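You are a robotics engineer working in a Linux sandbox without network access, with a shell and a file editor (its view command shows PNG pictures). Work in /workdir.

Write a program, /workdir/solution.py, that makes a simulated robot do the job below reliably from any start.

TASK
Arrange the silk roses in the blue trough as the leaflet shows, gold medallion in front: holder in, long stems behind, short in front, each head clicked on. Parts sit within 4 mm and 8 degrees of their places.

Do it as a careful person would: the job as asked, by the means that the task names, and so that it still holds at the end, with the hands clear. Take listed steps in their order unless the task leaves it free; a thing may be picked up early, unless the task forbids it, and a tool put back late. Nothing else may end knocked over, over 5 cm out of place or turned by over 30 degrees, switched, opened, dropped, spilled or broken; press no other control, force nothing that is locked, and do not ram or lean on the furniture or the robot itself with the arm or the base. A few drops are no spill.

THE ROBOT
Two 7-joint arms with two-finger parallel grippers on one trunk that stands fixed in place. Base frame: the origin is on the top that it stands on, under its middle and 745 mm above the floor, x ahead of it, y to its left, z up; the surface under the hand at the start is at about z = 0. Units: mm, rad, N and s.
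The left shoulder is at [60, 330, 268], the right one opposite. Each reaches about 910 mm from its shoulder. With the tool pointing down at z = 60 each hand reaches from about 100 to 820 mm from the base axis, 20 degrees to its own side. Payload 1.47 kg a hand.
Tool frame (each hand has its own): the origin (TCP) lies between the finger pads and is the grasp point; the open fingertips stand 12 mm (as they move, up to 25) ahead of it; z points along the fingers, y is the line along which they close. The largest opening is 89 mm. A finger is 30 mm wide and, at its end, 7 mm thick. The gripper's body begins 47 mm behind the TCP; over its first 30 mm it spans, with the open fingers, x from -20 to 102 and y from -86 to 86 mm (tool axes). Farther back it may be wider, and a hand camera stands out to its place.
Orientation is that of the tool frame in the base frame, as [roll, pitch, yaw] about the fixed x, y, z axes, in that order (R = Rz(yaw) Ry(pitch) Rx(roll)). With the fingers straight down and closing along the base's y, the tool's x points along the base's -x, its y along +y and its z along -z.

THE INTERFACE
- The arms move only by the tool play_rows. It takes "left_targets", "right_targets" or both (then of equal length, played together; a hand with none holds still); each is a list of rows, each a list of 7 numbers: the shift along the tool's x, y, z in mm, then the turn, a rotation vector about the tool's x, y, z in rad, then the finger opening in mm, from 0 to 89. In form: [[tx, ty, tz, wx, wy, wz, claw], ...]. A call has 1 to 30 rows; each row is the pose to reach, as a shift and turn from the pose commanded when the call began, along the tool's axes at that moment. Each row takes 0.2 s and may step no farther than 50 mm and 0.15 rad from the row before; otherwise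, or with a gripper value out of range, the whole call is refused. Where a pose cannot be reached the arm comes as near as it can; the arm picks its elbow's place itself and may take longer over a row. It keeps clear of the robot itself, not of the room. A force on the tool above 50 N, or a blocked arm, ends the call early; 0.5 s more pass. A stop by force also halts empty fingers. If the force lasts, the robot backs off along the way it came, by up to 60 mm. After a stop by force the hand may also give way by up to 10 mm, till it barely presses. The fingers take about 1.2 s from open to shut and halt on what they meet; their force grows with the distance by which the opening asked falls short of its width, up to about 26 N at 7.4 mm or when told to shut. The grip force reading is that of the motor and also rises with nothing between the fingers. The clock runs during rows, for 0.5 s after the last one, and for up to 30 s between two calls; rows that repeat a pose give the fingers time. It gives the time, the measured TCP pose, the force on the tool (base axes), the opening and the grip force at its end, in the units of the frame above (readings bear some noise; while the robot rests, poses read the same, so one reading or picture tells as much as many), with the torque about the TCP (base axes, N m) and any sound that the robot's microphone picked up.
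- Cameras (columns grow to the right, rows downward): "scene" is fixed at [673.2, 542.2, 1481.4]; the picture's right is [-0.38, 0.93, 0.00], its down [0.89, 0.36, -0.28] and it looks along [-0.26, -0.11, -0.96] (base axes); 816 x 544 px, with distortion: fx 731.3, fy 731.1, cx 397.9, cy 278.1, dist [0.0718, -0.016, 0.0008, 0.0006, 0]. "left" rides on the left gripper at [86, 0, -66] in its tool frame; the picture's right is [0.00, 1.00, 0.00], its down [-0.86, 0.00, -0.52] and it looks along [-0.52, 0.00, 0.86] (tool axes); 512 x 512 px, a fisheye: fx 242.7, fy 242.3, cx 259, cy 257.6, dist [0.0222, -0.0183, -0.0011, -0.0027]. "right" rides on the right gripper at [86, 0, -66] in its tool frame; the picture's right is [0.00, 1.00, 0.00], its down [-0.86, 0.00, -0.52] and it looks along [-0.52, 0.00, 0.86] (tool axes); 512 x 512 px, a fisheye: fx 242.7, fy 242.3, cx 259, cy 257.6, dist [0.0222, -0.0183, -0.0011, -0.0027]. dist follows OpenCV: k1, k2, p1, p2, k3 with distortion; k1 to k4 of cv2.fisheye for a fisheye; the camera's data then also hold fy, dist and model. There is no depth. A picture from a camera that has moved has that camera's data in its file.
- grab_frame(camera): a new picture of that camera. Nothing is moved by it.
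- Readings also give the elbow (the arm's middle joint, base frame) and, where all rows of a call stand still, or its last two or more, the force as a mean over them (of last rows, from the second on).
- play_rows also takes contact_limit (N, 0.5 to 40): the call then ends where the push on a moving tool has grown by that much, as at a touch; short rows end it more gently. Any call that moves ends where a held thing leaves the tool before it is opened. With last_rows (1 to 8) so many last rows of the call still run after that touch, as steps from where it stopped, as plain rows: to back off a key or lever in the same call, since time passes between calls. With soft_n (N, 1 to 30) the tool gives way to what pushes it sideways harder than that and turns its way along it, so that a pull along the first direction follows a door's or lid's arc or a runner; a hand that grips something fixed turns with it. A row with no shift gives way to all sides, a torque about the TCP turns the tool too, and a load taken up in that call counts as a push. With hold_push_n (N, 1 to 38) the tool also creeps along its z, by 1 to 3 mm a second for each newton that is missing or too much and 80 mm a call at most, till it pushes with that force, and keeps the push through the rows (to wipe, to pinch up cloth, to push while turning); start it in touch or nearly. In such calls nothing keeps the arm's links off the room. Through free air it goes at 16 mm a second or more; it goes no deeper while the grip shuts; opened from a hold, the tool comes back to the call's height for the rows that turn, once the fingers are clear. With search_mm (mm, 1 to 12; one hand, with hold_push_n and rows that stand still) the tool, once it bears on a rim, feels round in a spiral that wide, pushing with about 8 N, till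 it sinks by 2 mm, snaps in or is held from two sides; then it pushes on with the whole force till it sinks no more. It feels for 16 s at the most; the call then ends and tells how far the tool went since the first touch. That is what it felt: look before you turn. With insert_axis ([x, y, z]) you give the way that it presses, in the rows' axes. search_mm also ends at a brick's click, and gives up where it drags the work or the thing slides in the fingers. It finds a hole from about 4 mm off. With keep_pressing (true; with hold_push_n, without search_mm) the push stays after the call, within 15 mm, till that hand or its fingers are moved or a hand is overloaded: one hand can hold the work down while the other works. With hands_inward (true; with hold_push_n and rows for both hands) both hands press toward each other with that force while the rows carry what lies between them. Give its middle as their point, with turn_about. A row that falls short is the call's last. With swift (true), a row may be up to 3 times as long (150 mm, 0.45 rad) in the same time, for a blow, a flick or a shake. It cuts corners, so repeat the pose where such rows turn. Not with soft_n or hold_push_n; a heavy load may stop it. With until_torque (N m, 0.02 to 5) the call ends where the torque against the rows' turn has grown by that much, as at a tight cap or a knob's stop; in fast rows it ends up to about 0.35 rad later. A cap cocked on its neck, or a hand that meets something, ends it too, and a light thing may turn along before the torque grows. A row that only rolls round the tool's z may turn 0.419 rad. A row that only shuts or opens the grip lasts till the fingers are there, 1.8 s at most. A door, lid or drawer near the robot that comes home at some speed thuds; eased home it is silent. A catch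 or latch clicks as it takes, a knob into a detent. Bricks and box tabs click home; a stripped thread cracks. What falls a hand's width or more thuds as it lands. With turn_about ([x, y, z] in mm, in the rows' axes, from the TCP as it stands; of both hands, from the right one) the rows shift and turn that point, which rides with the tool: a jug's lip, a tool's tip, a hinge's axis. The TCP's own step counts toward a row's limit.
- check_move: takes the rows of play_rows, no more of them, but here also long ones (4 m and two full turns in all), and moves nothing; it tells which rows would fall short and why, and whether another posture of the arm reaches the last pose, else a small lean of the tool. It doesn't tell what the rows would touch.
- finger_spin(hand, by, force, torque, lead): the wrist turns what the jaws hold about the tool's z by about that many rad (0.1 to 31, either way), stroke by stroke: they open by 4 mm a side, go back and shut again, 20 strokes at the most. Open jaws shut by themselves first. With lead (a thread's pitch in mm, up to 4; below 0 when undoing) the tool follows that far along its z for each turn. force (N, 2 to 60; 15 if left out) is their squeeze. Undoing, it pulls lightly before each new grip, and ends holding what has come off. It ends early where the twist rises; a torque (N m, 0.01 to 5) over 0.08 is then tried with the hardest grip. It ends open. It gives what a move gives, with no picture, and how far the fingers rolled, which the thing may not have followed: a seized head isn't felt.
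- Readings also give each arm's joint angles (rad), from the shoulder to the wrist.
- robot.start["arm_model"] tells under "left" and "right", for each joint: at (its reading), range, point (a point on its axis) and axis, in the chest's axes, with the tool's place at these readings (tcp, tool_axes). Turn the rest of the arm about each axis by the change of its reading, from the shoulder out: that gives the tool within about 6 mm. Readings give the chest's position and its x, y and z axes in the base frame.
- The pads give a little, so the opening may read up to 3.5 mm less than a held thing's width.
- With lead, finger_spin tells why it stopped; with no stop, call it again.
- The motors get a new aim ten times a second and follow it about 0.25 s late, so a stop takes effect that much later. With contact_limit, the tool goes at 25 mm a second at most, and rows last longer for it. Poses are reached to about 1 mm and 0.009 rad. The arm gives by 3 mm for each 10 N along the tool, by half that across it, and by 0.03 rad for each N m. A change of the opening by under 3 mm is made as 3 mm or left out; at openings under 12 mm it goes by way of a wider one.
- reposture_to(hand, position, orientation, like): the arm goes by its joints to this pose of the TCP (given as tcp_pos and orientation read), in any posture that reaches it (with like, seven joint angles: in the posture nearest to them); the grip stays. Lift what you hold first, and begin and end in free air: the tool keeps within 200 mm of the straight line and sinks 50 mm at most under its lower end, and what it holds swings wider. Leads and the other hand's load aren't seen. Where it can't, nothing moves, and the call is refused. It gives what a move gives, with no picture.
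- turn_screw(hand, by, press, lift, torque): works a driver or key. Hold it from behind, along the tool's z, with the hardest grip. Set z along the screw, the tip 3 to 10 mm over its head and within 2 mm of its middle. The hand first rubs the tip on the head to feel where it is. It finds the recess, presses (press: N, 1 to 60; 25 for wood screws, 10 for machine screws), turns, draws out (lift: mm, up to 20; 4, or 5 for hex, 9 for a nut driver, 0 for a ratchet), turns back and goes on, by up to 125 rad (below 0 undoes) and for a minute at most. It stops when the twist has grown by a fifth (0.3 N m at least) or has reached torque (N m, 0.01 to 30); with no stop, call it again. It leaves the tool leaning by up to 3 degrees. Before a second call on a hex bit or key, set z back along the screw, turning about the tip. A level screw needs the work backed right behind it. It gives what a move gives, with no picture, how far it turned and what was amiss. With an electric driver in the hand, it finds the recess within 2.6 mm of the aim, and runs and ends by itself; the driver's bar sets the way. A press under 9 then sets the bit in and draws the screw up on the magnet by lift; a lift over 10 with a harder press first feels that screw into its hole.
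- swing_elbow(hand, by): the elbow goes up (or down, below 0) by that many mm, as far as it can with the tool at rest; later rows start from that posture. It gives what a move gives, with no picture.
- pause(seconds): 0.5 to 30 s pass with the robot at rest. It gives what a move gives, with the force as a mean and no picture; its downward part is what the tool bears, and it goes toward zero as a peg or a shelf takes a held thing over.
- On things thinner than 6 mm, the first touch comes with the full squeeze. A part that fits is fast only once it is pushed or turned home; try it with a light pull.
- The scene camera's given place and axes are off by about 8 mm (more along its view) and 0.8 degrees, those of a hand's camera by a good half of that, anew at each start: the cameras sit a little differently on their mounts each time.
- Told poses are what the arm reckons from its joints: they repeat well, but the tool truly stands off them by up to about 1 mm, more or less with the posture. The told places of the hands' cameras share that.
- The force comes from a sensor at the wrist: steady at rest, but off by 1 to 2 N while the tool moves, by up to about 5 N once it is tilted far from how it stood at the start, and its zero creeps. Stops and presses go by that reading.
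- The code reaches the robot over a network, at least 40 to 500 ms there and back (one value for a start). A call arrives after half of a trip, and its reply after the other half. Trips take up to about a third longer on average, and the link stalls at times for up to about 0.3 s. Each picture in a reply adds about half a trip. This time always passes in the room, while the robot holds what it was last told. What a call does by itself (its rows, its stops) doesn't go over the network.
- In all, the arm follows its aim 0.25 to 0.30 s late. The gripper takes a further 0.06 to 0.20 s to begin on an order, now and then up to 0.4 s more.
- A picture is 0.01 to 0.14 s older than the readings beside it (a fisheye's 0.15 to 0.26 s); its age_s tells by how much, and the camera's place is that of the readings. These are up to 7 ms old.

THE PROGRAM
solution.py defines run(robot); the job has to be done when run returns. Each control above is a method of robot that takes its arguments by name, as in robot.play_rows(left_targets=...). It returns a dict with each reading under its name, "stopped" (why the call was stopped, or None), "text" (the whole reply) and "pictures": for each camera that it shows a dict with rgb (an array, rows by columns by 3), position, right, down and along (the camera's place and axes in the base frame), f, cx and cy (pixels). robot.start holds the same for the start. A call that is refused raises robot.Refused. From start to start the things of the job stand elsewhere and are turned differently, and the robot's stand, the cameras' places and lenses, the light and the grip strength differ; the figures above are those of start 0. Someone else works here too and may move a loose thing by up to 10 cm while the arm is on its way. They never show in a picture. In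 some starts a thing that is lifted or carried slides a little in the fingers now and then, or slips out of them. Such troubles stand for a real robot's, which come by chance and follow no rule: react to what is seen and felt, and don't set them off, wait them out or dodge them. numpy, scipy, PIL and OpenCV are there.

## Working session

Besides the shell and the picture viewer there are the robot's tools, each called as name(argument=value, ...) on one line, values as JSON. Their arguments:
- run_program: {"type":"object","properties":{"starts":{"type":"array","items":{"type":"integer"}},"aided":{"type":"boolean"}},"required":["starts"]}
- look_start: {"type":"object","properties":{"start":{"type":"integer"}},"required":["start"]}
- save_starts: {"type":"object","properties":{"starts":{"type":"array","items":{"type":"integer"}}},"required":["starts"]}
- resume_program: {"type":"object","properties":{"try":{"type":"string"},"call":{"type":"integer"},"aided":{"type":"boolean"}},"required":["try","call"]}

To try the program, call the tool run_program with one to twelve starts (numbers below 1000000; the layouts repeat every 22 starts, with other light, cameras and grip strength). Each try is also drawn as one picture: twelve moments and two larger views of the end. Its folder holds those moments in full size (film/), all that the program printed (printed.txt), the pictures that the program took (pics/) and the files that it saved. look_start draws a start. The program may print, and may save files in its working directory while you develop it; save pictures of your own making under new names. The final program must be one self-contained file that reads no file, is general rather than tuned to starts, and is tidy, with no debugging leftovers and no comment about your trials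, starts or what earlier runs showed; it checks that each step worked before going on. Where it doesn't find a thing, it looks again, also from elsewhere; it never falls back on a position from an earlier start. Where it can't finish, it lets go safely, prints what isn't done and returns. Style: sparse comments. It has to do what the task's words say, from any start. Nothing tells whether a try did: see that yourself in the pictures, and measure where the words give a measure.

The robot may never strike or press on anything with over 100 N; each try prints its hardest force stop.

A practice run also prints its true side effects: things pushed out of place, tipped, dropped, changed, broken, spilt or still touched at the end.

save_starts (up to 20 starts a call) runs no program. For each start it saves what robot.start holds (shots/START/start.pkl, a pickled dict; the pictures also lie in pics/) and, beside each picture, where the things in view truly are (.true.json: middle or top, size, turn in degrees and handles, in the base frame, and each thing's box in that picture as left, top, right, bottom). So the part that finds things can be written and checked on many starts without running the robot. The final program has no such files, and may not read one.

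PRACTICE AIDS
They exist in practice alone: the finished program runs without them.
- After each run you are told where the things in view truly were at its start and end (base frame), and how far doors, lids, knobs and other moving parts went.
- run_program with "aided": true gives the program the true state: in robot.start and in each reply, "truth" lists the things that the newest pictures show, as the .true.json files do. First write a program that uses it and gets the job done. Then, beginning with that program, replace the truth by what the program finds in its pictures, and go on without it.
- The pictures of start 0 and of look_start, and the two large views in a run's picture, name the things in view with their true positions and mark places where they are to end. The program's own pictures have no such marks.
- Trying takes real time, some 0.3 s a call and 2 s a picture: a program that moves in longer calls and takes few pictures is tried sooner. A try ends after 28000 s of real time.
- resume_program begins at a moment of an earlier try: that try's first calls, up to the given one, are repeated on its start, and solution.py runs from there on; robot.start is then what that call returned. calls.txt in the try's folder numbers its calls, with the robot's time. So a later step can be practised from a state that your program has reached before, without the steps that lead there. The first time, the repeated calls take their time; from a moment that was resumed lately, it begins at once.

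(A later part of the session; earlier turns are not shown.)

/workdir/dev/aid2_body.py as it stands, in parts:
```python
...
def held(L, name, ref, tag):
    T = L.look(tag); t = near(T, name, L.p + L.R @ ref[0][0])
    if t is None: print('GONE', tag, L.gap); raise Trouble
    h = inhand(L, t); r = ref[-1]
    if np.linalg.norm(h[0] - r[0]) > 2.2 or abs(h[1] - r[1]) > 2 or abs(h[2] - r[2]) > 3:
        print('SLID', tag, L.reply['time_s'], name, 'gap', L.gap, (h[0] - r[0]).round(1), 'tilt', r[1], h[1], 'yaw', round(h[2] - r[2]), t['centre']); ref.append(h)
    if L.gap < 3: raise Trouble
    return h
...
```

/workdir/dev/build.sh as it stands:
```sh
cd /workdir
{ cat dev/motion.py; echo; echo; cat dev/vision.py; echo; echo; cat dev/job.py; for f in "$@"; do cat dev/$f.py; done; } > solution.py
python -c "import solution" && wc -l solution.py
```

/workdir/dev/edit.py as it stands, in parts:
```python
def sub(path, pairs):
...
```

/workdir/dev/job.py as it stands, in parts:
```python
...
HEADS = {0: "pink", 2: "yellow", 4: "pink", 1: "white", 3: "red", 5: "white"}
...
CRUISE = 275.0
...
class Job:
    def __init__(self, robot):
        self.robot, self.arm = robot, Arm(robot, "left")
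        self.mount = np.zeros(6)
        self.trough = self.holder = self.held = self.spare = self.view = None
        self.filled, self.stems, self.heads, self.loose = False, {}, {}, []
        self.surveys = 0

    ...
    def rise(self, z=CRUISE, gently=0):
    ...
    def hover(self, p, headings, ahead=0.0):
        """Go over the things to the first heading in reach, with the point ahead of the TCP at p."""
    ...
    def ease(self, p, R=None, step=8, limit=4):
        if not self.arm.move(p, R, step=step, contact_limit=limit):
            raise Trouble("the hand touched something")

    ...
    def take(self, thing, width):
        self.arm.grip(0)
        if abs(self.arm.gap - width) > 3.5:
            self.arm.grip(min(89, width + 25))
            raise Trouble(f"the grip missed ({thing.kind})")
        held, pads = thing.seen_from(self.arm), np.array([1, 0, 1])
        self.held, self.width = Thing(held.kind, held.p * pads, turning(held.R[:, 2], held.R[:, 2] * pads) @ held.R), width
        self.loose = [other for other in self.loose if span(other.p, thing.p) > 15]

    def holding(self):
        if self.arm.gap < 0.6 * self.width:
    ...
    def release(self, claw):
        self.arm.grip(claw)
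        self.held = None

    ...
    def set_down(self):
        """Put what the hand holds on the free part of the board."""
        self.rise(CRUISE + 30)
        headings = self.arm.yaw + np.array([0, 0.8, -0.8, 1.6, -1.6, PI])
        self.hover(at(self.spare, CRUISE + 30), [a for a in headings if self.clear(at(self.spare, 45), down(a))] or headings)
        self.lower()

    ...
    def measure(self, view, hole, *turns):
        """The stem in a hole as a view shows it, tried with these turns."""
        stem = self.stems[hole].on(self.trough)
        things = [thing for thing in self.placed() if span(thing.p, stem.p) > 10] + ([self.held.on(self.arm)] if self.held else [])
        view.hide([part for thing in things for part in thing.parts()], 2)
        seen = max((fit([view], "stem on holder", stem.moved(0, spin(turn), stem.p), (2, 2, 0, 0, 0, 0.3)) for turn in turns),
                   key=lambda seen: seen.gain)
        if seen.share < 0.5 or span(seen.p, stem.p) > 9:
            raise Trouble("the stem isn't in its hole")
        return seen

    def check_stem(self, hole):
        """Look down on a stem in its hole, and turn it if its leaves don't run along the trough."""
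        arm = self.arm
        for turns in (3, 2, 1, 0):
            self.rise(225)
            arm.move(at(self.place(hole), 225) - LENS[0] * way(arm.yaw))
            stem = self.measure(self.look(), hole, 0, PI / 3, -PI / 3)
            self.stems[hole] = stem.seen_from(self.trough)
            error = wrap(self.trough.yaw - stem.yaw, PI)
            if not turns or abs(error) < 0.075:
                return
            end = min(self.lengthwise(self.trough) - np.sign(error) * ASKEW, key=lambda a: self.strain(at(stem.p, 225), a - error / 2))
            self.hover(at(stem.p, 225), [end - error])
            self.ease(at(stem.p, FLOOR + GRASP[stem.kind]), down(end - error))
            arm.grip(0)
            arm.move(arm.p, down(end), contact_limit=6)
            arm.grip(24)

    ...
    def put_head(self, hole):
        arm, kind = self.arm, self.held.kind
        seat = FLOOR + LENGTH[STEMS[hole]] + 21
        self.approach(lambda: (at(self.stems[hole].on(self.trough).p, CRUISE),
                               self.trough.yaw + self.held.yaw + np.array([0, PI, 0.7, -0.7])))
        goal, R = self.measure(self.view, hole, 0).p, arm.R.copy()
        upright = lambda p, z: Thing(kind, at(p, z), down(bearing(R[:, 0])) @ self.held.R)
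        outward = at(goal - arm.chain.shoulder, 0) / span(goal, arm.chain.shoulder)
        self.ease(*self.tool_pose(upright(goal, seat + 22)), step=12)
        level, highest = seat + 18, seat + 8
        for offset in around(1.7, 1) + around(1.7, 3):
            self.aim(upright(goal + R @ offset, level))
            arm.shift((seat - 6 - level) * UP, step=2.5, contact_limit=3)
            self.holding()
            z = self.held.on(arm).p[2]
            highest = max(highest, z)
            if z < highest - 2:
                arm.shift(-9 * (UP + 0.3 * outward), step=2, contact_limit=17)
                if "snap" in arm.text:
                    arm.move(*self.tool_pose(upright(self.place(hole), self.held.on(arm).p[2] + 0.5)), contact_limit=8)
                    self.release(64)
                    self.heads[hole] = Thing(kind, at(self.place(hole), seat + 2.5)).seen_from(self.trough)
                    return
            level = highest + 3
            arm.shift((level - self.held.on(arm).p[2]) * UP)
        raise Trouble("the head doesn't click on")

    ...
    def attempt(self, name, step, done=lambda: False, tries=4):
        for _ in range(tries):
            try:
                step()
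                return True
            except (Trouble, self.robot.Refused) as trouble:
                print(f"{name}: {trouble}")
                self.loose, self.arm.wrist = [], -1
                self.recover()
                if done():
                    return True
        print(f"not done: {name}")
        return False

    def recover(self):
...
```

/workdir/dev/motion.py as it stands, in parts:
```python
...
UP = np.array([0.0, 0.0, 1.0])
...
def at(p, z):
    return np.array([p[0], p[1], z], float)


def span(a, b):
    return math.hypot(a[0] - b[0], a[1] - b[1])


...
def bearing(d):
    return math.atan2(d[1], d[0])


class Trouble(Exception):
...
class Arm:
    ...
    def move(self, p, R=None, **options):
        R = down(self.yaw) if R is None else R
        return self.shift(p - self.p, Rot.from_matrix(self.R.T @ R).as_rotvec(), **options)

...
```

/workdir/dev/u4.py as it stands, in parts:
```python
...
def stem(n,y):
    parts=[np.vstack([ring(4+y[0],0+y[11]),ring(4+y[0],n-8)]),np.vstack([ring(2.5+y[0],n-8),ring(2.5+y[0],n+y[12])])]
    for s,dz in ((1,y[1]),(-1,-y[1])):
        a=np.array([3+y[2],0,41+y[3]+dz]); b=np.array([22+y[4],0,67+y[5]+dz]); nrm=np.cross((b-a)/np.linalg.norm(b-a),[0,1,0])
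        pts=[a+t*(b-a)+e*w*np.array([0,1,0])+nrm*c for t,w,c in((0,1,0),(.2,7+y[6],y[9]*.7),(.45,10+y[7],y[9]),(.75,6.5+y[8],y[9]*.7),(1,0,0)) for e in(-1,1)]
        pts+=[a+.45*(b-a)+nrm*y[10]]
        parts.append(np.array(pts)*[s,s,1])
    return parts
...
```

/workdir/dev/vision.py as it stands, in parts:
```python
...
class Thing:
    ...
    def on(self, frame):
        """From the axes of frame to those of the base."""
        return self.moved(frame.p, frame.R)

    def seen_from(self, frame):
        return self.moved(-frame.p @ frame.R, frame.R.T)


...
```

```bash
cd /workdir && cat dev/vision.py
```

```text
def spin(a):
    return np.column_stack([way(a), way(a + PI / 2), UP])


def ramp(v, lo, hi):
    return np.clip((v - lo) / (hi - lo), 0, 1).astype(np.float32)


def box(xs, ys, zs):
    return np.stack(np.meshgrid(xs, ys, zs, indexing="ij"), -1).reshape(-1, 3).astype(float)


def ring(radius, z, n=12):
    return np.array([at(radius * way(2 * PI * k / n), z) for k in range(n)])


def rounded(length, width, radius, z):
    corners = box(np.linspace(-1, 1, 5), (-1, 1), [0]) * [length / 2 - radius, width / 2 - radius, 0]
    return np.vstack([ring(radius, z, 16) + corner for corner in corners])


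def stem_parts(length):
    """A stem with its foot at the origin; the lower leaf points along x."""
    outline = [(0, 1), (0.2, 7.2), (0.45, 9.9), (0.75, 6.6), (1, 0)]
    leaf = np.array([[3.3 + 18.9 * t, side * w, 44 + 24.1 * t] for t, w in outline for side in (-1, 1)])
    return [np.vstack([ring(2.6, 0), ring(3.8, 5), ring(3.8, length - 8)]), np.vstack([ring(2.2, length - 8), ring(2.2, length)]),
            leaf - 1.7 * UP, leaf * [-1, 1, 1] + 1.7 * UP]


BOARD, SOCKET, FLOOR, TOP = 9.0, 22.0, 44.0, 80.0
LENGTH = {"long": 128.0, "short": 93.0}
HOLES = box((-66, 0, 66), (-28, 28), [0])
HEAD = [np.vstack([ring(26.3, 0, 24), ring(23, 7, 16), ring(10, 10), ring(22.5, -10, 16), ring(14, -18)])]
PARTS = {
    "trough": [np.vstack([rounded(211, 106, 14, 81), rounded(207, 102, 12, 85), rounded(202, 97, 10, 43),
                          rounded(160, 60, 10, 9)])],
    "holder": [np.vstack([rounded(194, 89, 9, 0), rounded(190, 85, 9, -44)])],
    "long": stem_parts(128), "short": stem_parts(93),
    "pink": HEAD, "red": HEAD, "yellow": HEAD, "white": HEAD,
}
COVER = {
    "trough": lambda v: ramp(v.b - v.r, 0.0, 0.25),
    "filled trough": lambda v: np.max([COVER["trough"](v), COVER["holder"](v),
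                                       ramp(v.b - v.r, -0.38, -0.28) * ramp(v.r, 0.0, -0.1)], 0),
    "holder": lambda v: ramp(v.green, 0.08, 0.25),
    "stem": lambda v: ramp(v.green, 0.08, 0.35),
    "stem on holder": lambda v: ramp(v.green / np.median(np.r_[v.green[(abs(v.green - 0.33) < 0.15) & v.open], 0.33]), 1.25, 1.6),
    "gold": lambda v: ramp(v.b, -0.45, -0.8) * ramp(v.r, 0.1, 0.25),
    "pink": lambda v: ramp(v.r + v.b, 0.15, 0.55),
    "red": lambda v: ramp(v.r + v.b, 0.2, 0.8),
    "yellow": lambda v: ramp(v.b, -0.45, -0.85) * ramp(v.r, -0.1, 0.05),
    "white": lambda v: ramp(abs(v.r - v.b - 0.06), 0.27, 0.14) * ramp(v.green, 0.27, 0.17) * ramp(v.light, 1.0, 0.85),
}


class Thing:
    """A thing's kind and pose; sunk is how much of its lower end is out of sight."""

    def __init__(self, kind, p, R=np.eye(3), sunk=-np.inf):
        self.kind, self.p, self.R, self.sunk = kind, np.asarray(p, float), R, sunk
        self.yaw, self.lean = bearing(R[:, 0]), math.acos(np.clip(R[2, 2], -1, 1))

    def point(self, local):
        return self.p + np.asarray(local, float) @ self.R.T

    def parts(self):
        return [self.point(np.maximum(part, [-np.inf, -np.inf, self.sunk])) for part in PARTS[self.kind]]

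    def cloud(self):
        return np.vstack([np.linspace(part, np.roll(part, k, 0), 12).reshape(-1, 3)
                          for part in self.parts() for k in (1, len(part) // 4, len(part) // 2)])

    def moved(self, shift, turn=np.eye(3), pivot=np.zeros(3)):
        return Thing(self.kind, pivot + shift + turn @ (self.p - pivot), turn @ self.R, self.sunk)

    def on(self, frame):
        """From the axes of frame to those of the base."""
        return self.moved(frame.p, frame.R)

    def seen_from(self, frame):
        return self.moved(-frame.p @ frame.R, frame.R.T)


class View:
    """A picture of the hand camera, white-balanced on the gripper's body."""

    def __init__(self, picture, arm, mount):
        axes = np.column_stack([picture[key] for key in ("right", "down", "along")])
        self.told = np.array(picture["position"], float), Rot.from_matrix(axes).as_matrix()
        self.f, self.c = np.array([picture["f"], picture["fy"]]), np.array([picture["cx"], picture["cy"]])
        self.k = np.array(picture["dist"], float)
        self.place(mount)
        raw = picture["rgb"].astype(np.float32)
        white = np.median(raw[470:495, 215:300], (0, 1))
        rgb = cv2.GaussianBlur(np.minimum(raw / white, 255 / white.max()), (0, 0), 0.6) + 0.02
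        self.light = rgb[..., 1]
        self.r, self.b = np.log(rgb[..., 0] / self.light), np.log(rgb[..., 2] / self.light)
        self.green = np.minimum(-0.6 * self.r - 0.5 * self.b, 0.1 - 2 * self.r)
        rows, columns = np.indices(self.light.shape)
        self.open = (np.hypot(columns - self.c[0], rows - self.c[1]) < 258) & (rows < 400)
        g, tip = 0.48 * arm.gap + 0.5, 26 - 13 * (arm.gap / 89) ** 2.5
        finger = np.vstack([box((-16, 16), (g, g + 9), [tip]), box((-16, 16), (g, g + 16), (tip - 13, tip - 42))])
        link = np.vstack([box((-14, 14), (g + 2, g + 26), [tip - 40]), box((-9, 9), (20, g + 55), [-52])])
        self.hide([arm.p + part * [1, side, 1] @ arm.R.T for part in (finger, link) for side in (-1, 1)])

    def place(self, mount):
        p, R = self.told
        self.p, self.R = p + R @ mount[:3], R @ Rot.from_rotvec(mount[3:]).as_matrix()
        return self

    def bend(self, t):
        return 1 + t ** 2 * (self.k[0] + t ** 2 * (self.k[1] + t ** 2 * (self.k[2] + t ** 2 * self.k[3])))

    def pixel(self, points):
        X = (points - self.p) @ self.R
        r = np.hypot(X[..., 0], X[..., 1]) + 1e-9
        t = np.arctan2(r, X[..., 2])
        return X[..., :2] * (t * self.bend(np.minimum(t, 1.4)) / r)[..., None] * self.f + self.c

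    def hit(self, pixels, z):
        """Where the rays through these pixels meet the level z."""
        x = (pixels - self.c) / self.f
        t = r = np.hypot(x[..., 0], x[..., 1]) + 1e-9
        for _ in range(5):
            t = r / self.bend(t)
        ray = np.concatenate([x * (np.sin(t) / r)[..., None], np.cos(t)[..., None]], -1) @ self.R.T
        return self.p + ray * ((z - self.p[2]) / np.minimum(ray[..., 2], -0.05))[..., None]

    def hide(self, parts, rim=0):
        """Leave these convex parts out of all that is measured in this view."""
        mask = np.zeros(self.open.shape, np.uint8)
        for part in parts:
            cv2.fillConvexPoly(mask, cv2.convexHull(self.pixel(part).round().astype(np.int32)), 1)
        self.open = self.open & (cv2.dilate(mask, np.ones((2 * rim + 1,) * 2, np.uint8)) == 0)
        return self

    def sample(self, image, points):
        """The image's values at these points; NaN where they aren't in view."""
        column, row = np.clip(self.pixel(points).round().astype(int), 0, len(image) - 1).T
        return np.where(self.open[row, column], image[row, column], np.nan)

    def holes(self):
        """Pixels of small dark spots in the holder's green."""
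        around = cv2.medianBlur((np.clip(self.light, 0, 1) * 255).astype(np.uint8), 25) / 255
        dark = 1 - self.light / np.maximum(around, 0.03)
        count, labels, stats, _ = cv2.connectedComponentsWithStats(((dark > 0.3) & self.open).astype(np.uint8))
        found = []
        for n in range(1, count):
            x, y, w, h, area = stats[n]
            if 8 < area < 330 and area > 0.55 * w * h and max(w, h) < 2 * min(w, h) and min(x, y) > 4:
                crop = np.s_[y - 4:y + h + 4, x - 4:x + w + 4]
                spot = cv2.dilate((labels[crop] == n).astype(np.uint8), np.ones((3, 3), np.uint8)) > 0
                if np.mean(self.green[crop][~spot] > 0.15) > 0.8 and self.open[crop][spot].all():
                    m = cv2.moments(ramp(dark[crop], 0.12, 0.42) * spot)
                    found.append([x - 4 + m["m10"] / m["m00"], y - 4 + m["m01"] / m["m00"]])
        return np.array(found).reshape(-1, 2)


class Patch:
    """The part of a view around some points, redrawn without distortion."""

    def __init__(self, view, cover, points, margin):
        rays = (points - view.p) / np.linalg.norm(points - view.p, axis=1)[:, None]
        along = rays.mean(0) / np.linalg.norm(rays.mean(0))
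        side = np.cross(rays[np.argmin(rays @ along)], along)
        side /= np.linalg.norm(side)
        self.p, self.R = view.p, np.column_stack([side, np.cross(along, side), along])
        self.f, self.corner = view.f[0], 0
        self.f *= min(1, 200 / np.ptp(self.flat(points), axis=0).max())
        flat = self.flat(points)
        self.corner, self.size = flat.min(0) - margin, tuple(int(n) for n in np.ptp(flat, axis=0) + 2 * margin)
        u, v = np.meshgrid(*[np.arange(n) + c for n, c in zip(self.size, self.corner)])
        source = view.pixel(view.p + np.dstack([u, v, np.full_like(u, self.f)]) @ self.R.T).astype(np.float32)
        self.cover, self.open = (cv2.remap(a.astype(np.float32), source, None, cv2.INTER_LINEAR) for a in (cover, view.open))

    def flat(self, points):
        X = (points - self.p) @ self.R
        return X[:, :2] / np.maximum(X[:, 2:], 5) * self.f - self.corner

    def draw(self, parts):
        canvas = np.zeros((4 * self.size[1], 4 * self.size[0]), np.uint8)
        for part in parts:
            outline = cv2.convexHull(np.clip(self.flat(part) * 64 + 24, -9e4, 9e4).astype(np.int32))
            cv2.fillConvexPoly(canvas, outline, 255, shift=4)
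        return cv2.resize(canvas, self.size, interpolation=cv2.INTER_AREA) / np.float32(255)

    def misfit(self, parts, blur):
        return cv2.GaussianBlur((self.draw(parts) - self.cover) * self.open, (0, 0), blur).ravel()


def fit(views, cover, thing, doubt, axes=np.eye(3), pivot=None, blurs=(3, 1)):
    """Move a thing till its outline matches the cover in all views.

    doubt gives the expected shifts along and turns about the axes; zeros keep them. The result tells the
    share of the outline that is covered and a gain to rank rival fits by.
    """
    pivot, points = thing.p if pivot is None else pivot, np.vstack(thing.parts())
    patches = [Patch(view, COVER[cover](view), points, 4 * blurs[0]) for view in views]
    levers = [np.linalg.norm(np.cross(axis, points - pivot), axis=1).max() for axis in axes.T]
    doubt = np.array(doubt, float)
    steps = np.diag(0.5 / np.r_[1, 1, 1, levers])[doubt > 0]
    stiff, x = np.diag(0.3 * (steps.sum(1) / doubt[doubt > 0]) ** 2), np.zeros(len(steps))

    def posed(x):
        shift, turn = (x @ steps).reshape(2, 3) @ axes.T
        return thing.moved(shift, Rot.from_rotvec(turn).as_matrix(), pivot)

    def misfit(x, blur):
        parts = posed(x).parts()
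        return np.concatenate([patch.misfit(parts, blur) for patch in patches])

    for blur in blurs:
        for _ in range(10):
            J = np.array([misfit(x + e, blur) - misfit(x - e, blur) for e in np.eye(len(x))]) / 2
            move = np.linalg.solve(J @ J.T + stiff + 0.01 * np.eye(len(x)), -J @ misfit(x, blur) - stiff @ x)
            x = x + np.clip(move, -3 * blur, 3 * blur)
            if np.abs(move).max() < 0.1 * blur:
                break
    found = posed(x)
    drawn = [patch.draw(found.parts()) * patch.open for patch in patches]
    area, met = np.array([[d.sum(), (d * patch.cover).sum()] for d, patch in zip(drawn, patches)]).T
    found.share = met.sum() / max(area.sum(), 60)
    found.gain = (2 * met - area) @ [patch.f ** -2 for patch in patches]
    return found


def match_holes(view, z, stretch):
    """The holder with its top at level z, and the numbers and pixels of its holes; None if not seen."""
    pixels = view.holes()
    spots, pattern, found = view.hit(pixels, z) @ [1, 1j, 0], HOLES @ [1, 1j, 0], None
    for a, b in itertools.combinations(spots, 2):
        for i, j in itertools.permutations(range(6), 2):
            turn = (b - a) / (pattern[j] - pattern[i])
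            if abs(abs(turn) - 1) < stretch and turn.imag >= 0:
                apart = np.abs((a + turn * (pattern - pattern[i]))[:, None] - spots)
                seen = np.flatnonzero(apart.min(1) < 3)
                if len(seen) > (len(found[1]) if found else 4):
                    near = apart.argmin(1)[seen]
                    turn, middle = np.polyfit(pattern[seen], spots[near], 1)
                    found = Thing("holder", [middle.real, middle.imag, z], spin(np.angle(turn))), seen, pixels[near]
    return found


def calibrate(sights):
    """The camera's offset on its mount and the holder's pose, from its holes in several views."""
    first = sights[0][1]

    def misfit(x):
        holes = Thing("holder", at(x[6:], first.p[2]), spin(x[8])).point(HOLES)
        errors = [view.place(x[:6]).pixel(holes[seen if holder.R[:, 0] @ first.R[:, 0] > 0 else 5 - seen]) - pixels
                  for view, holder, seen, pixels in sights]
        return np.r_[np.vstack(errors).ravel(), 0.04 * x[:3], 30 * x[3:6]]

    best = least_squares(misfit, np.r_[np.zeros(6), first.p[:2], first.yaw], x_scale="jac")
    return best.x[:6], Thing("holder", at(best.x[6:], first.p[2]), spin(best.x[8])), best.fun[:-6].std()


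XS, YS = np.arange(150, 640, 2.0), np.arange(-300, 820, 2.0)


def agreed(views, cover, points):
    """The least cover of each point among the three nearest views, if two of them show it."""
    values = np.array([view.sample(COVER[cover](view), points) for view in views])
    order = np.argsort([np.linalg.norm(points - view.p, axis=1) for view in views], 0)
    values = np.take_along_axis(values, order[:3], 0)
    return np.where(np.isfinite(values).sum(0) > 1, np.nan_to_num(values, nan=1).min(0), 0)


def within(trough, points, rim):
    return (np.abs((points - trough.p) @ trough.R)[..., :2] < [105 + rim, 52.5 + rim]).all(-1)


def find_trough(views):
    """The pose at which the trough's blue rim stands out best from its surroundings, if it does."""
    points, cells = box(XS, YS, [82]), box(*[np.arange(-130, 131, 2)] * 2, [0]).reshape(131, 131, 3)
    cover, best = agreed(views, "trough", points).reshape(len(XS), -1), (0.15, None)
    for yaw in np.arange(0, PI, 0.035):
        out = (np.abs(cells @ spin(yaw))[..., :2] - [105, 52.5]).max(2)
        rim, around = (out > -6) & (out < -1), (out > 3) & (out < 12)
        score = cv2.filter2D(cover, -1, rim / rim.sum() - around / around.sum(), borderType=cv2.BORDER_CONSTANT)
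        if score.max() > best[0]:
            best = score.max(), Thing("trough", at(points[score.argmax()], 0), spin(yaw))
    return best[1]


def best_fit(views, guesses, doubt):
    rough = [fit(views, "stem", guess, doubt, blurs=(doubt[0] / 1.6,)) for guess in guesses]
    return fit(views, "stem", max(rough, key=lambda stem: stem.gain), doubt, blurs=(2, 1))


def nearest(views, p, count):
    return sorted(views, key=lambda view: span(view.p, p))[:count]


def find_stems(views, trough):
    """The stems outside the trough: first those that stand, then those that lie."""
    points = box(XS, YS, [0])
    points, stems = points[~within(trough, points, 3)], []
    spots = points[agreed(views, "stem", points + 50 * UP) > 0.3]
    height = np.mean([agreed(views, "stem", spots + z * UP) for z in range(34, 94, 6)], 0)
    for spot in spots[np.argsort(-height)[:(height > 0.75).sum()]]:
        if all(span(spot, stem.p) > 12 for stem in stems):
            guesses = [Thing(kind, at(spot, BOARD), spin(k * PI / 3), SOCKET) for kind in LENGTH for k in range(3)]
            stems.append(best_fit(nearest(views, spot, 3), guesses, (4, 4, 0, 0, 0, 1)))
    stems = [stem for stem in stems if stem.share > 0.5]
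    views = [copy.copy(view).hide(trough.parts() + [part for stem in stems for part in stem.parts()], 3) for view in views]
    levels = np.arange(4, 50, 5)
    filled = np.array([agreed(views, "stem", points + z * UP) for z in levels]) > 0.5
    mask = np.zeros((len(XS), len(YS)), np.uint8)
    cells = tuple(((points[:, :2] - [XS[0], YS[0]]) / 2).round().astype(int).T)
    mask[cells] = filled.any(0)
    count, labels = cv2.connectedComponents(cv2.dilate(mask, np.ones((5, 5), np.uint8)))
    for n in range(1, count):
        level, cell = np.nonzero(filled & (labels[cells] == n))
        cloud = points[cell] + levels[level, None] * UP
        if len(cloud) > 80:
            axis = np.linalg.svd(cloud - cloud.mean(0), full_matrices=False)[2][0]
            ends = np.percentile((cloud - cloud.mean(0)) @ axis, [1, 99])
            if ends[1] - ends[0] > 55:
                middle = cloud.mean(0) + ends.mean() * axis
                stems.append(best_fit(nearest(views, middle, 3), lying(middle, axis), (8, 8, 8, 0.5, 0.5, 0.5)))
    return [stem for stem in stems if stem.share > 0.5]


def lying(middle, axis):
    """The ways in which a stem may lie along an axis."""
    side = np.cross(UP, axis) / np.linalg.norm(np.cross(UP, axis))
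    return [Thing(kind, middle - z * length / 2, np.column_stack([side, np.cross(z, side), z]) @ spin(roll))
            for kind, length in LENGTH.items() for z in (axis, -axis) for roll in (-PI / 4, 0, PI / 4)]


def shade(view, head):
    """The colour of a head that matched as red or pink."""
    points = head.point(box(*[np.arange(-12, 13, 2)] * 2, [0]))
    red, blue = (np.nansum(view.sample(np.exp(channel) * view.light, points)) for channel in (view.r, view.b))
    return head.kind if head.kind not in ("pink", "red") else "red" if red > 2 * blue else "pink"


def find_heads(views, trough, colour):
    """Places where a disc of this colour stands out from its surroundings, the clearest first."""
    points = box(XS, YS, [48])
    cover = agreed(views, colour, points).reshape(len(XS), -1)
    radius = 2 * np.hypot(*np.mgrid[-20:21, -20:21])
    disc, around = radius < 20, (radius > 30) & (radius < 38)
    score = cv2.filter2D(cover, -1, disc / disc.sum() - around / around.sum()).ravel()
    score[within(trough, points, 15)] = 0
    heads = []
    while score.max() > 0.4:
        heads.append(Thing(colour, at(points[score.argmax()], 52), spin(PI / 2)))
        score[np.linalg.norm(points - heads[-1].p, axis=1) < 40] = 0
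    return [head for head in heads if shade(*nearest(views, head.p, 1), head) == colour]
```

```bash
cd /workdir && ls runs | tail -20; ls runs/027_start148; cat runs/027_start148/printed.txt; awk '$1>1200' runs/027_start148/dbg.txt | cut -c1-220 | head -80
```

```text
023_start38
024_start28
024_start36
024_start37
024_start38
025_start110
025_start112
025_start119
025_start120
025_start124
025_start126
025_start127
025_start128
026_start124
027_start120
027_start121
027_start124
027_start126
027_start146
027_start148
calls.txt
dbg.txt
film
film.png
log.json
pics
printed.txt
solution.py
short stem: the stem doesn't go into its hole
short stem: the stem doesn't go into its hole
letting go: the arm met something on its way
letting go: it slipped out of the fingers (short)
short stem: none is seen
short stem: none is seen
not done: short stem
not done: pink head
1203.6 aim [328.27 248.1   81.79]
1205.0   X [330.1 233.2 169.8] [ 1.1 -0.2 -0.7] ["stopped in row 4 (left hand): the force on the tool changed by as much as was asked; the commanded pose now lies on the row's line, as far along as the tool got"]
1209.0 aim [325.57 241.83  81.8 ]
1210.4   X [327.4 228.4 169.8] [ 0.8 -0.5 -0.3] ["stopped in row 3 (left hand): the force on the tool changed by as much as was asked; the commanded pose now lies on the row's line, as far along as the tool got"]
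1214.4 aim [327.37 241.51  82.87]
1215.8   X [328.9 227.2 169.7] [ 1.3 -0.4 -0.5] ["stopped in row 4 (left hand): the force on the tool changed by as much as was asked; the commanded pose now lies on the row's line, as far along as the tool got"]
1219.9 aim [326.45 249.    82.18]
1221.2   X [327.8 234.1 169.8] [ 0.9 -0.2 -0.8] ["stopped in row 3 (left hand): the force on the tool changed by as much as was asked; the commanded pose now lies on the row's line, as far along as the tool got"]
1225.2 aim [327.78 248.52  81.87]
1226.5   X [329.  234.1 169.6] [ 1.1  0.1 -1. ] ["stopped in row 3 (left hand): the force on the tool changed by as much as was asked; the commanded pose now lies on the row's line, as far along as the tool got"]
1230.6 aim [324.44 242.67  82.17]
1232.0   X [326.2 228.6 169.6] [ 0.9 -0.7 -0.8] ["stopped in row 4 (left hand): the force on the tool changed by as much as was asked; the commanded pose now lies on the row's line, as far along as the tool got"]
1233.9 aim [329.28 242.61  82.28]
1235.2   X [330.4 228.2 169.5] [ 1.2 -0.4 -1. ] ["stopped in row 3 (left hand): the force on the tool changed by as much as was asked; the commanded pose now lies on the row's line, as far along as the tool got"]
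1239.3 aim [323.96 247.3   82.48]
1240.6   X [325.3 232.4 169.4] [ 0.9 -0.4 -0.5] ["stopped in row 4 (left hand): the force on the tool changed by as much as was asked; the commanded pose now lies on the row's line, as far along as the tool got"]
1244.7 aim [329.32 247.91  81.58]
1246.0   X [330.8 233.2 169.5] [ 1.2 -0.4 -0.4] ["stopped in row 4 (left hand): the force on the tool changed by as much as was asked; the commanded pose now lies on the row's line, as far along as the tool got"]
1250.1 aim [323.08 245.28  82.08]
1251.4   X [324.6 231.  169.5] [ 1.2 -0.2 -0.9] ["stopped in row 3 (left hand): the force on the tool changed by as much as was asked; the commanded pose now lies on the row's line, as far along as the tool got"]
1255.5 aim [330.67 244.76  82.28]
1257.0   X [332.3 230.9 169.2] [ 1.  -0.2 -1.2] ["stopped in row 4 (left hand): the force on the tool changed by as much as was asked; the commanded pose now lies on the row's line, as far along as the tool got"]
1260.0 aim [323.58 243.77  81.09]
1261.3   X [325.1 229.9 169.2] [ 1.1 -0.7 -0.8] ["stopped in row 3 (left hand): the force on the tool changed by as much as was asked; the commanded pose now lies on the row's line, as far along as the tool got"]
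1264.3 aim [323.89 245.91  81.28]
1265.7   X [325.1 231.  169. ] [ 1.  -0.7 -0.9] ["stopped in row 4 (left hand): the force on the tool changed by as much as was asked; the commanded pose now lies on the row's line, as far along as the tool got"]
1269.8 aim [329.91 244.81  81.28]
1271.2   X [331.  230.2 169.1] [ 1.3 -0.3 -1.1] ["stopped in row 4 (left hand): the force on the tool changed by as much as was asked; the commanded pose now lies on the row's line, as far along as the tool got"]
1275.2 aim [330.84 245.94  81.43]
1276.6   X [332.4 231.7 168.8] [ 1.3 -0.9 -0.7] ["stopped in row 4 (left hand): the force on the tool changed by as much as was asked; the commanded pose now lies on the row's line, as far along as the tool got"]
1280.7 aim [327.24 240.54  80.63]
1282.1   X [328.1 226.4 168.8] [ 1.1 -0.6 -0.6] ["stopped in row 4 (left hand): the force on the tool changed by as much as was asked; the commanded pose now lies on the row's line, as far along as the tool got"]
1285.2 aim [326.94 248.24  80.53]
1286.5   X [328.3 234.2 168.8] [ 1.4 -0.5 -0.6] ["stopped in row 3 (left hand): the force on the tool changed by as much as was asked; the commanded pose now lies on the row's line, as far along as the tool got"]
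1288.4 aim [323.94 243.15  81.53]
1289.7   X [325.2 229.  168.6] [ 1.3 -0.6 -0.8] ["stopped in row 3 (left hand): the force on the tool changed by as much as was asked; the commanded pose now lies on the row's line, as far along as the tool got"]
1293.0 aim [330.04 243.25  81.33]
1294.5   X [331.2 229.  168.6] [ 1.1 -0.6 -1. ] ["stopped in row 4 (left hand): the force on the tool changed by as much as was asked; the commanded pose now lies on the row's line, as far along as the tool got"]
1298.6 aim [323.67 247.12  80.56]
1300.0   X [324.6 232.3 168.5] [ 1.3 -0.3 -1.2] ["stopped in row 4 (left hand): the force on the tool changed by as much as was asked; the commanded pose now lies on the row's line, as far along as the tool got"]
1302.0 aim [330.22 246.79  81.07]
1303.4   X [331.5 233.2 168.3] [ 0.9 -0.2 -0.7] ["stopped in row 4 (left hand): the force on the tool changed by as much as was asked; the commanded pose now lies on the row's line, as far along as the tool got"]
1304.3 peck False
1304.3 TROUBLE the stem doesn't go into its hole
1313.7   X [658.8 406.9 468.5] [ 1.2 -1.  -2. ] ['heard: thud, thud', 'stopped (left hand): the held thing left the tool; the commanded pose is now the measured one']
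1313.7 TROUBLE the arm met something on its way
1313.7 TROUBLE it slipped out of the fingers (short)
1318.2 look 79 survey<take_stock [399.8 640.2 275.3] -3.14 88.5
1319.7 look 80 survey<take_stock [399.8 525.9 274.9] 3.14 88.5
1321.5 look 81 survey<take_stock [399.9 412.9 275.5] -3.14 88.5
1323.0 look 82 survey<take_stock [399.4 299.2 275.3] 3.14 88.5
1324.9 look 83 survey<take_stock [399.7 187.1 274.7] 3.14 88.5
1326.8 look 84 survey<take_stock [399.8  72.6 275.1] -3.14 88.5
1328.5 look 85 survey<take_stock [399.6 -40.2 274.9] -3.14 88.5
1328.5 take_stock [('red', [282.0, 488.0, 52.0], 0.0), ('pink', [402.0, 486.0, 52.0], 0.0), ('pink', [280.0, 568.0, 52.0], 0.0), ('yellow', [406.0, 652.0, 52.0], 0.0), ('white', [280.0, 654.0, 52.0], 0.0), ('white', [404
1328.5 TROUBLE none is seen
1332.2 look 86 survey<take_stock [380.5 -40.2 275.2] -3.14 88.5
1334.0 look 87 survey<take_stock [379.7  96.4 275.8] 3.14 88.5
1336.3 look 88 survey<take_stock [379.6 232.2 274.4] -3.14 88.5
1338.1 look 89 survey<take_stock [380.1 368.2 274.9] -3.14 88.5
1340.1 look 90 survey<take_stock [379.9 504.2 275.7] 3.14 88.5
1341.8 look 91 survey<take_stock [379.8 640.4 274.7] -3.14 88.5
1341.8 take_stock [('red', [286.0, 484.0, 52.0], 0.0), ('pink', [404.0, 486.0, 52.0], 0.0), ('pink', [282.0, 568.0, 52.0], 0.0), ('yellow', [406.0, 656.0, 52.0], 0.0), ('white', [410.0, 570.0, 52.0], 0.0), ('white', [282
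1341.8 TROUBLE none is seen
1345.2 look 92 survey<take_stock [359.9 639.9 275.3] -3.14 88.5
1347.0 look 93 survey<take_stock [359.8 526.3 275.3] -3.14 88.5
1351.0 look 94 survey<take_stock [360.  413.1 275.6] -3.14 88.5
1352.6 look 95 survey<take_stock [359.7 299.5 274.8] -3.14 88.5
1354.5 look 96 survey<take_stock [359.8 185.9 275.5] 3.14 88.5
1358.2 look 97 survey<take_stock [359.9  73.  275. ] -3.14 88.5
1359.9 look 98 survey<take_stock [360.1 -40.5 275. ] -3.14 88.5
1359.9 take_stock [('red', [286.0, 488.0, 52.0], 0.0), ('pink', [404.0, 486.0, 52.0], 0.0), ('pink', [282.0, 566.0, 52.0], 0.0), ('yellow', [408.0, 654.0, 52.0], 0.0), ('white', [408.0, 570.0, 52.0], 0.0), ('white', [282
1372.0 look 99 pick_head<crown [407.9 654.4 139.3] 1.57 70.6
1372.0   fit pick_head yellow [403.21 650.72  52.  ] d [-4.79 -3.28  0.  ] dyaw 0.0 share 0.96 err [ 0.21 -0.28 -0.5 ] yaw 0.0 tilt 0.0/0
1374.5 look 100 pick_head<crown [402.7 651.4 100.2] 1.57 70.6
1374.5   fit pick_head yellow [403.14 650.94  52.  ] d [-0.07  0.21  0.  ] dyaw 0.0 share 0.96 err [ 0.14 -0.06 -0.5 ] yaw 0.0 tilt 0.0/0
1379.3 take yellow [-0.09 -0.    5.3 ] gap 48.4
1387.2 look 101 track<approach [326.5 313.7 274.9] 1.57 47.6
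1387.2   fit refit_trough trough [298.88 310.73   0.  ] d [-0.33  0.15  0.  ] dyaw 0.0 share 0.99 err [-1.12 -1.27 -0.  ] yaw 0.1 tilt 0.0/0
1392.9 aim [326.9  313.22 175.8 ]
```

```bash
cd /workdir && cat dev/pecks.sh dev/final.py dev/hold.py dev/show.sh dev/edit.py; ls dev
```

```text
for r in "$@"; do echo $r $(awk '/ take /{n=0; k=$3; t=$1} / aim /{n++} / put_stem| put_head/{printf "%s:%d ", substr(k,1,3), n}' runs/$r/dbg.txt); done
import sys,json,numpy as np
for run in sys.argv[1:]:
    try: T=json.load(open(f'runs/{run}/log.json'))[-1]['truth']
    except Exception as e: print(run,e); continue
    tr=[t for t in T if 'trough' in t['name']][0]; a=np.radians(tr['yaw']); R=np.array([[np.cos(a),np.sin(a)],[-np.sin(a),np.cos(a)]])
    loc=lambda t:R@(np.array(t['centre'][:2])-tr['centre'][:2]); out=[]; 
    h=[t for t in T if 'holder' in t['name']][0]; out.append('holder %.1f'%np.linalg.norm(loc(h)))
    for key in ('rose stem','silk'):
        e=[]
        for x in (-66,0,66):
            for y in (28,-28):
                c=[t for t in T if key in t['name'] and np.linalg.norm(loc(t)-[x,y])<15]
                if not c: e.append('--'); continue
                t=c[0]; z={('rose stem',28):108,('rose stem',-28):91,('silk',28):185,('silk',-28):150}[key,y]
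                col={(0,28):'red',(0,-28):'yellow'}.get((x,y),'white' if y>0 else 'pink') if key=='silk' else ('long' if y>0 else 'short')
                dy=(t['yaw']-tr['yaw']+90)%180-90
                e.append('%.1f'%np.linalg.norm(loc(t)-[x,y])+('/t%d'%t['tilt'] if t['tilt'] else '')+('/y%d'%dy if abs(dy)>4 else '')+('/Z%d'%(t['centre'][2]-z) if abs(t['centre'][2]-z)>1 else '')+('' if col in t['name'] else '/WRONG'))
        out.append(' '.join(e))
    print(run,' | '.join(out))
import sys,json,numpy as np
for run in sys.argv[1:]:
    L=json.load(open(f'runs/{run}/log.json')); last=None; out=[]
    for l in L:
        h=[t for t in l['truth'] if 'holder' in t['name']]; tr=[t for t in l['truth'] if 'trough' in t['name']]
        if h and tr and h[0]['centre'][2]==70:
            d=np.array(h[0]['centre'][:2])-tr[0]['centre'][:2]
            if last is None or np.abs(d-last).max()>0.5: out.append('%s%d:%d,%d'%(l['tag'][:5],len(l['placed']),*d)); last=d
    print(run,*out)
# usage: show.sh run from to
awk -v a=$2 -v b=$3 '$1+0>=a && $1+0<=b' runs/$1/dbg.txt | grep -v "survey<" | sed 's/\["stopped in row \([0-9]*\) (left hand): the force on the tool.*/STOP \1/; s/ spill [0-9.-]*//' | tr -s ' ' | cut -c1-${4:-150}
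def sub(path, pairs):
    s=open(path).read()
    for a,b in pairs:
        if isinstance(a,tuple):
            i=s.index(a[0]); j=s.index(a[1],i); s=s[:i]+b+s[j:]
        else:
            assert s.count(a)==1,(a,s.count(a)); s=s.replace(a,b)
    open(path,'w').write(s)
aid.py
aid2_body.py
build.sh
c3.npy
cam.py
data.py
dbg.py
e1.py
e2.py
e3.py
e4.py
e5.py
e6.py
e7.py
edit.py
final.py
hold.py
job.py
kin.py
lay.py
mont.py
motion.py
mounts.pkl
off.py
pecks.sh
pk.py
pk2.py
pk3.py
show.sh
t1.py
t10.py
t11.py
t2.py
t3.py
t4.py
t5.py
t6.py
t7.py
t8.py
t9.py
u1.py
u10.py
u2.py
u3.py
u4.py
u5.py
u6.py
u7.py
u8.py
u9.py
vis0.py
vision.py
w1.py
w10.py
w11.py
w12.py
w13.py
w14.py
w15.py
w16.py
w2.py
w3.py
w4.py
w5.py
w6.py
w7.py
w8.py
w9.py
xlib.py
```

```bash
cd /workdir/dev && cat > e8.py <<'EOF'
from edit import sub
sub('/workdir/dev/job.py', [
('''"""The stem in a hole as a view shows it, tried with these turns."""''', '''"""The stem in a hole as a view shows it, tried with these turns; None if it isn't seen there."""'''),
('''        if seen.share < 0.5 or span(seen.p, stem.p) > 9:
            raise Trouble("the stem isn't in its hole")
        return seen
''', '''        return seen if seen.share > 0.5 and span(seen.p, stem.p) < 9 else None
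'''),
('''            self.stems[hole] = stem.seen_from(self.trough)
            error''', '''            if stem is None:
                del self.stems[hole]
                raise Trouble("the stem isn't in its hole")
            self.stems[hole] = stem.seen_from(self.trough)
            error'''),
('''goal, R = self.measure(self.view, hole, 0).p, arm.R.copy()''',
 '''goal, R = (self.measure(self.view, hole, 0) or self.stems[hole].on(self.trough)).p, arm.R.copy()'''),
('''                self.loose, self.arm.wrist = [], -1
                self.recover()
''', '''                self.recover()
                self.loose, self.arm.wrist = [], -1
'''),
('''        """Put what the hand holds on the free part of the board."""
        self.rise(CRUISE + 30)
''', '''        """Put a head back on its pin, and anything else on the free part of the board."""
        self.rise(CRUISE + 30)
        if self.held.kind in HEADS.values():
            p, R = self.taken
            self.hover(at(p, CRUISE), [bearing(R[:, 0])])
            self.ease(p + 25 * UP, R, step=20)
            self.arm.move(p, R, step=2, contact_limit=3)
            return self.release(70)
'''),
('''        self.loose = [other for other in self.loose if span(other.p, thing.p) > 15]
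''', '''        self.loose = [other for other in self.loose if span(other.p, thing.p) > 15]
        self.taken = self.arm.p, self.arm.R
'''),
('''self.spare = self.view = None''', '''self.spare = self.view = self.taken = None'''),
])
EOF
python e8.py && cd .. && sh dev/build.sh dbg
```

```text
1204 solution.py
```

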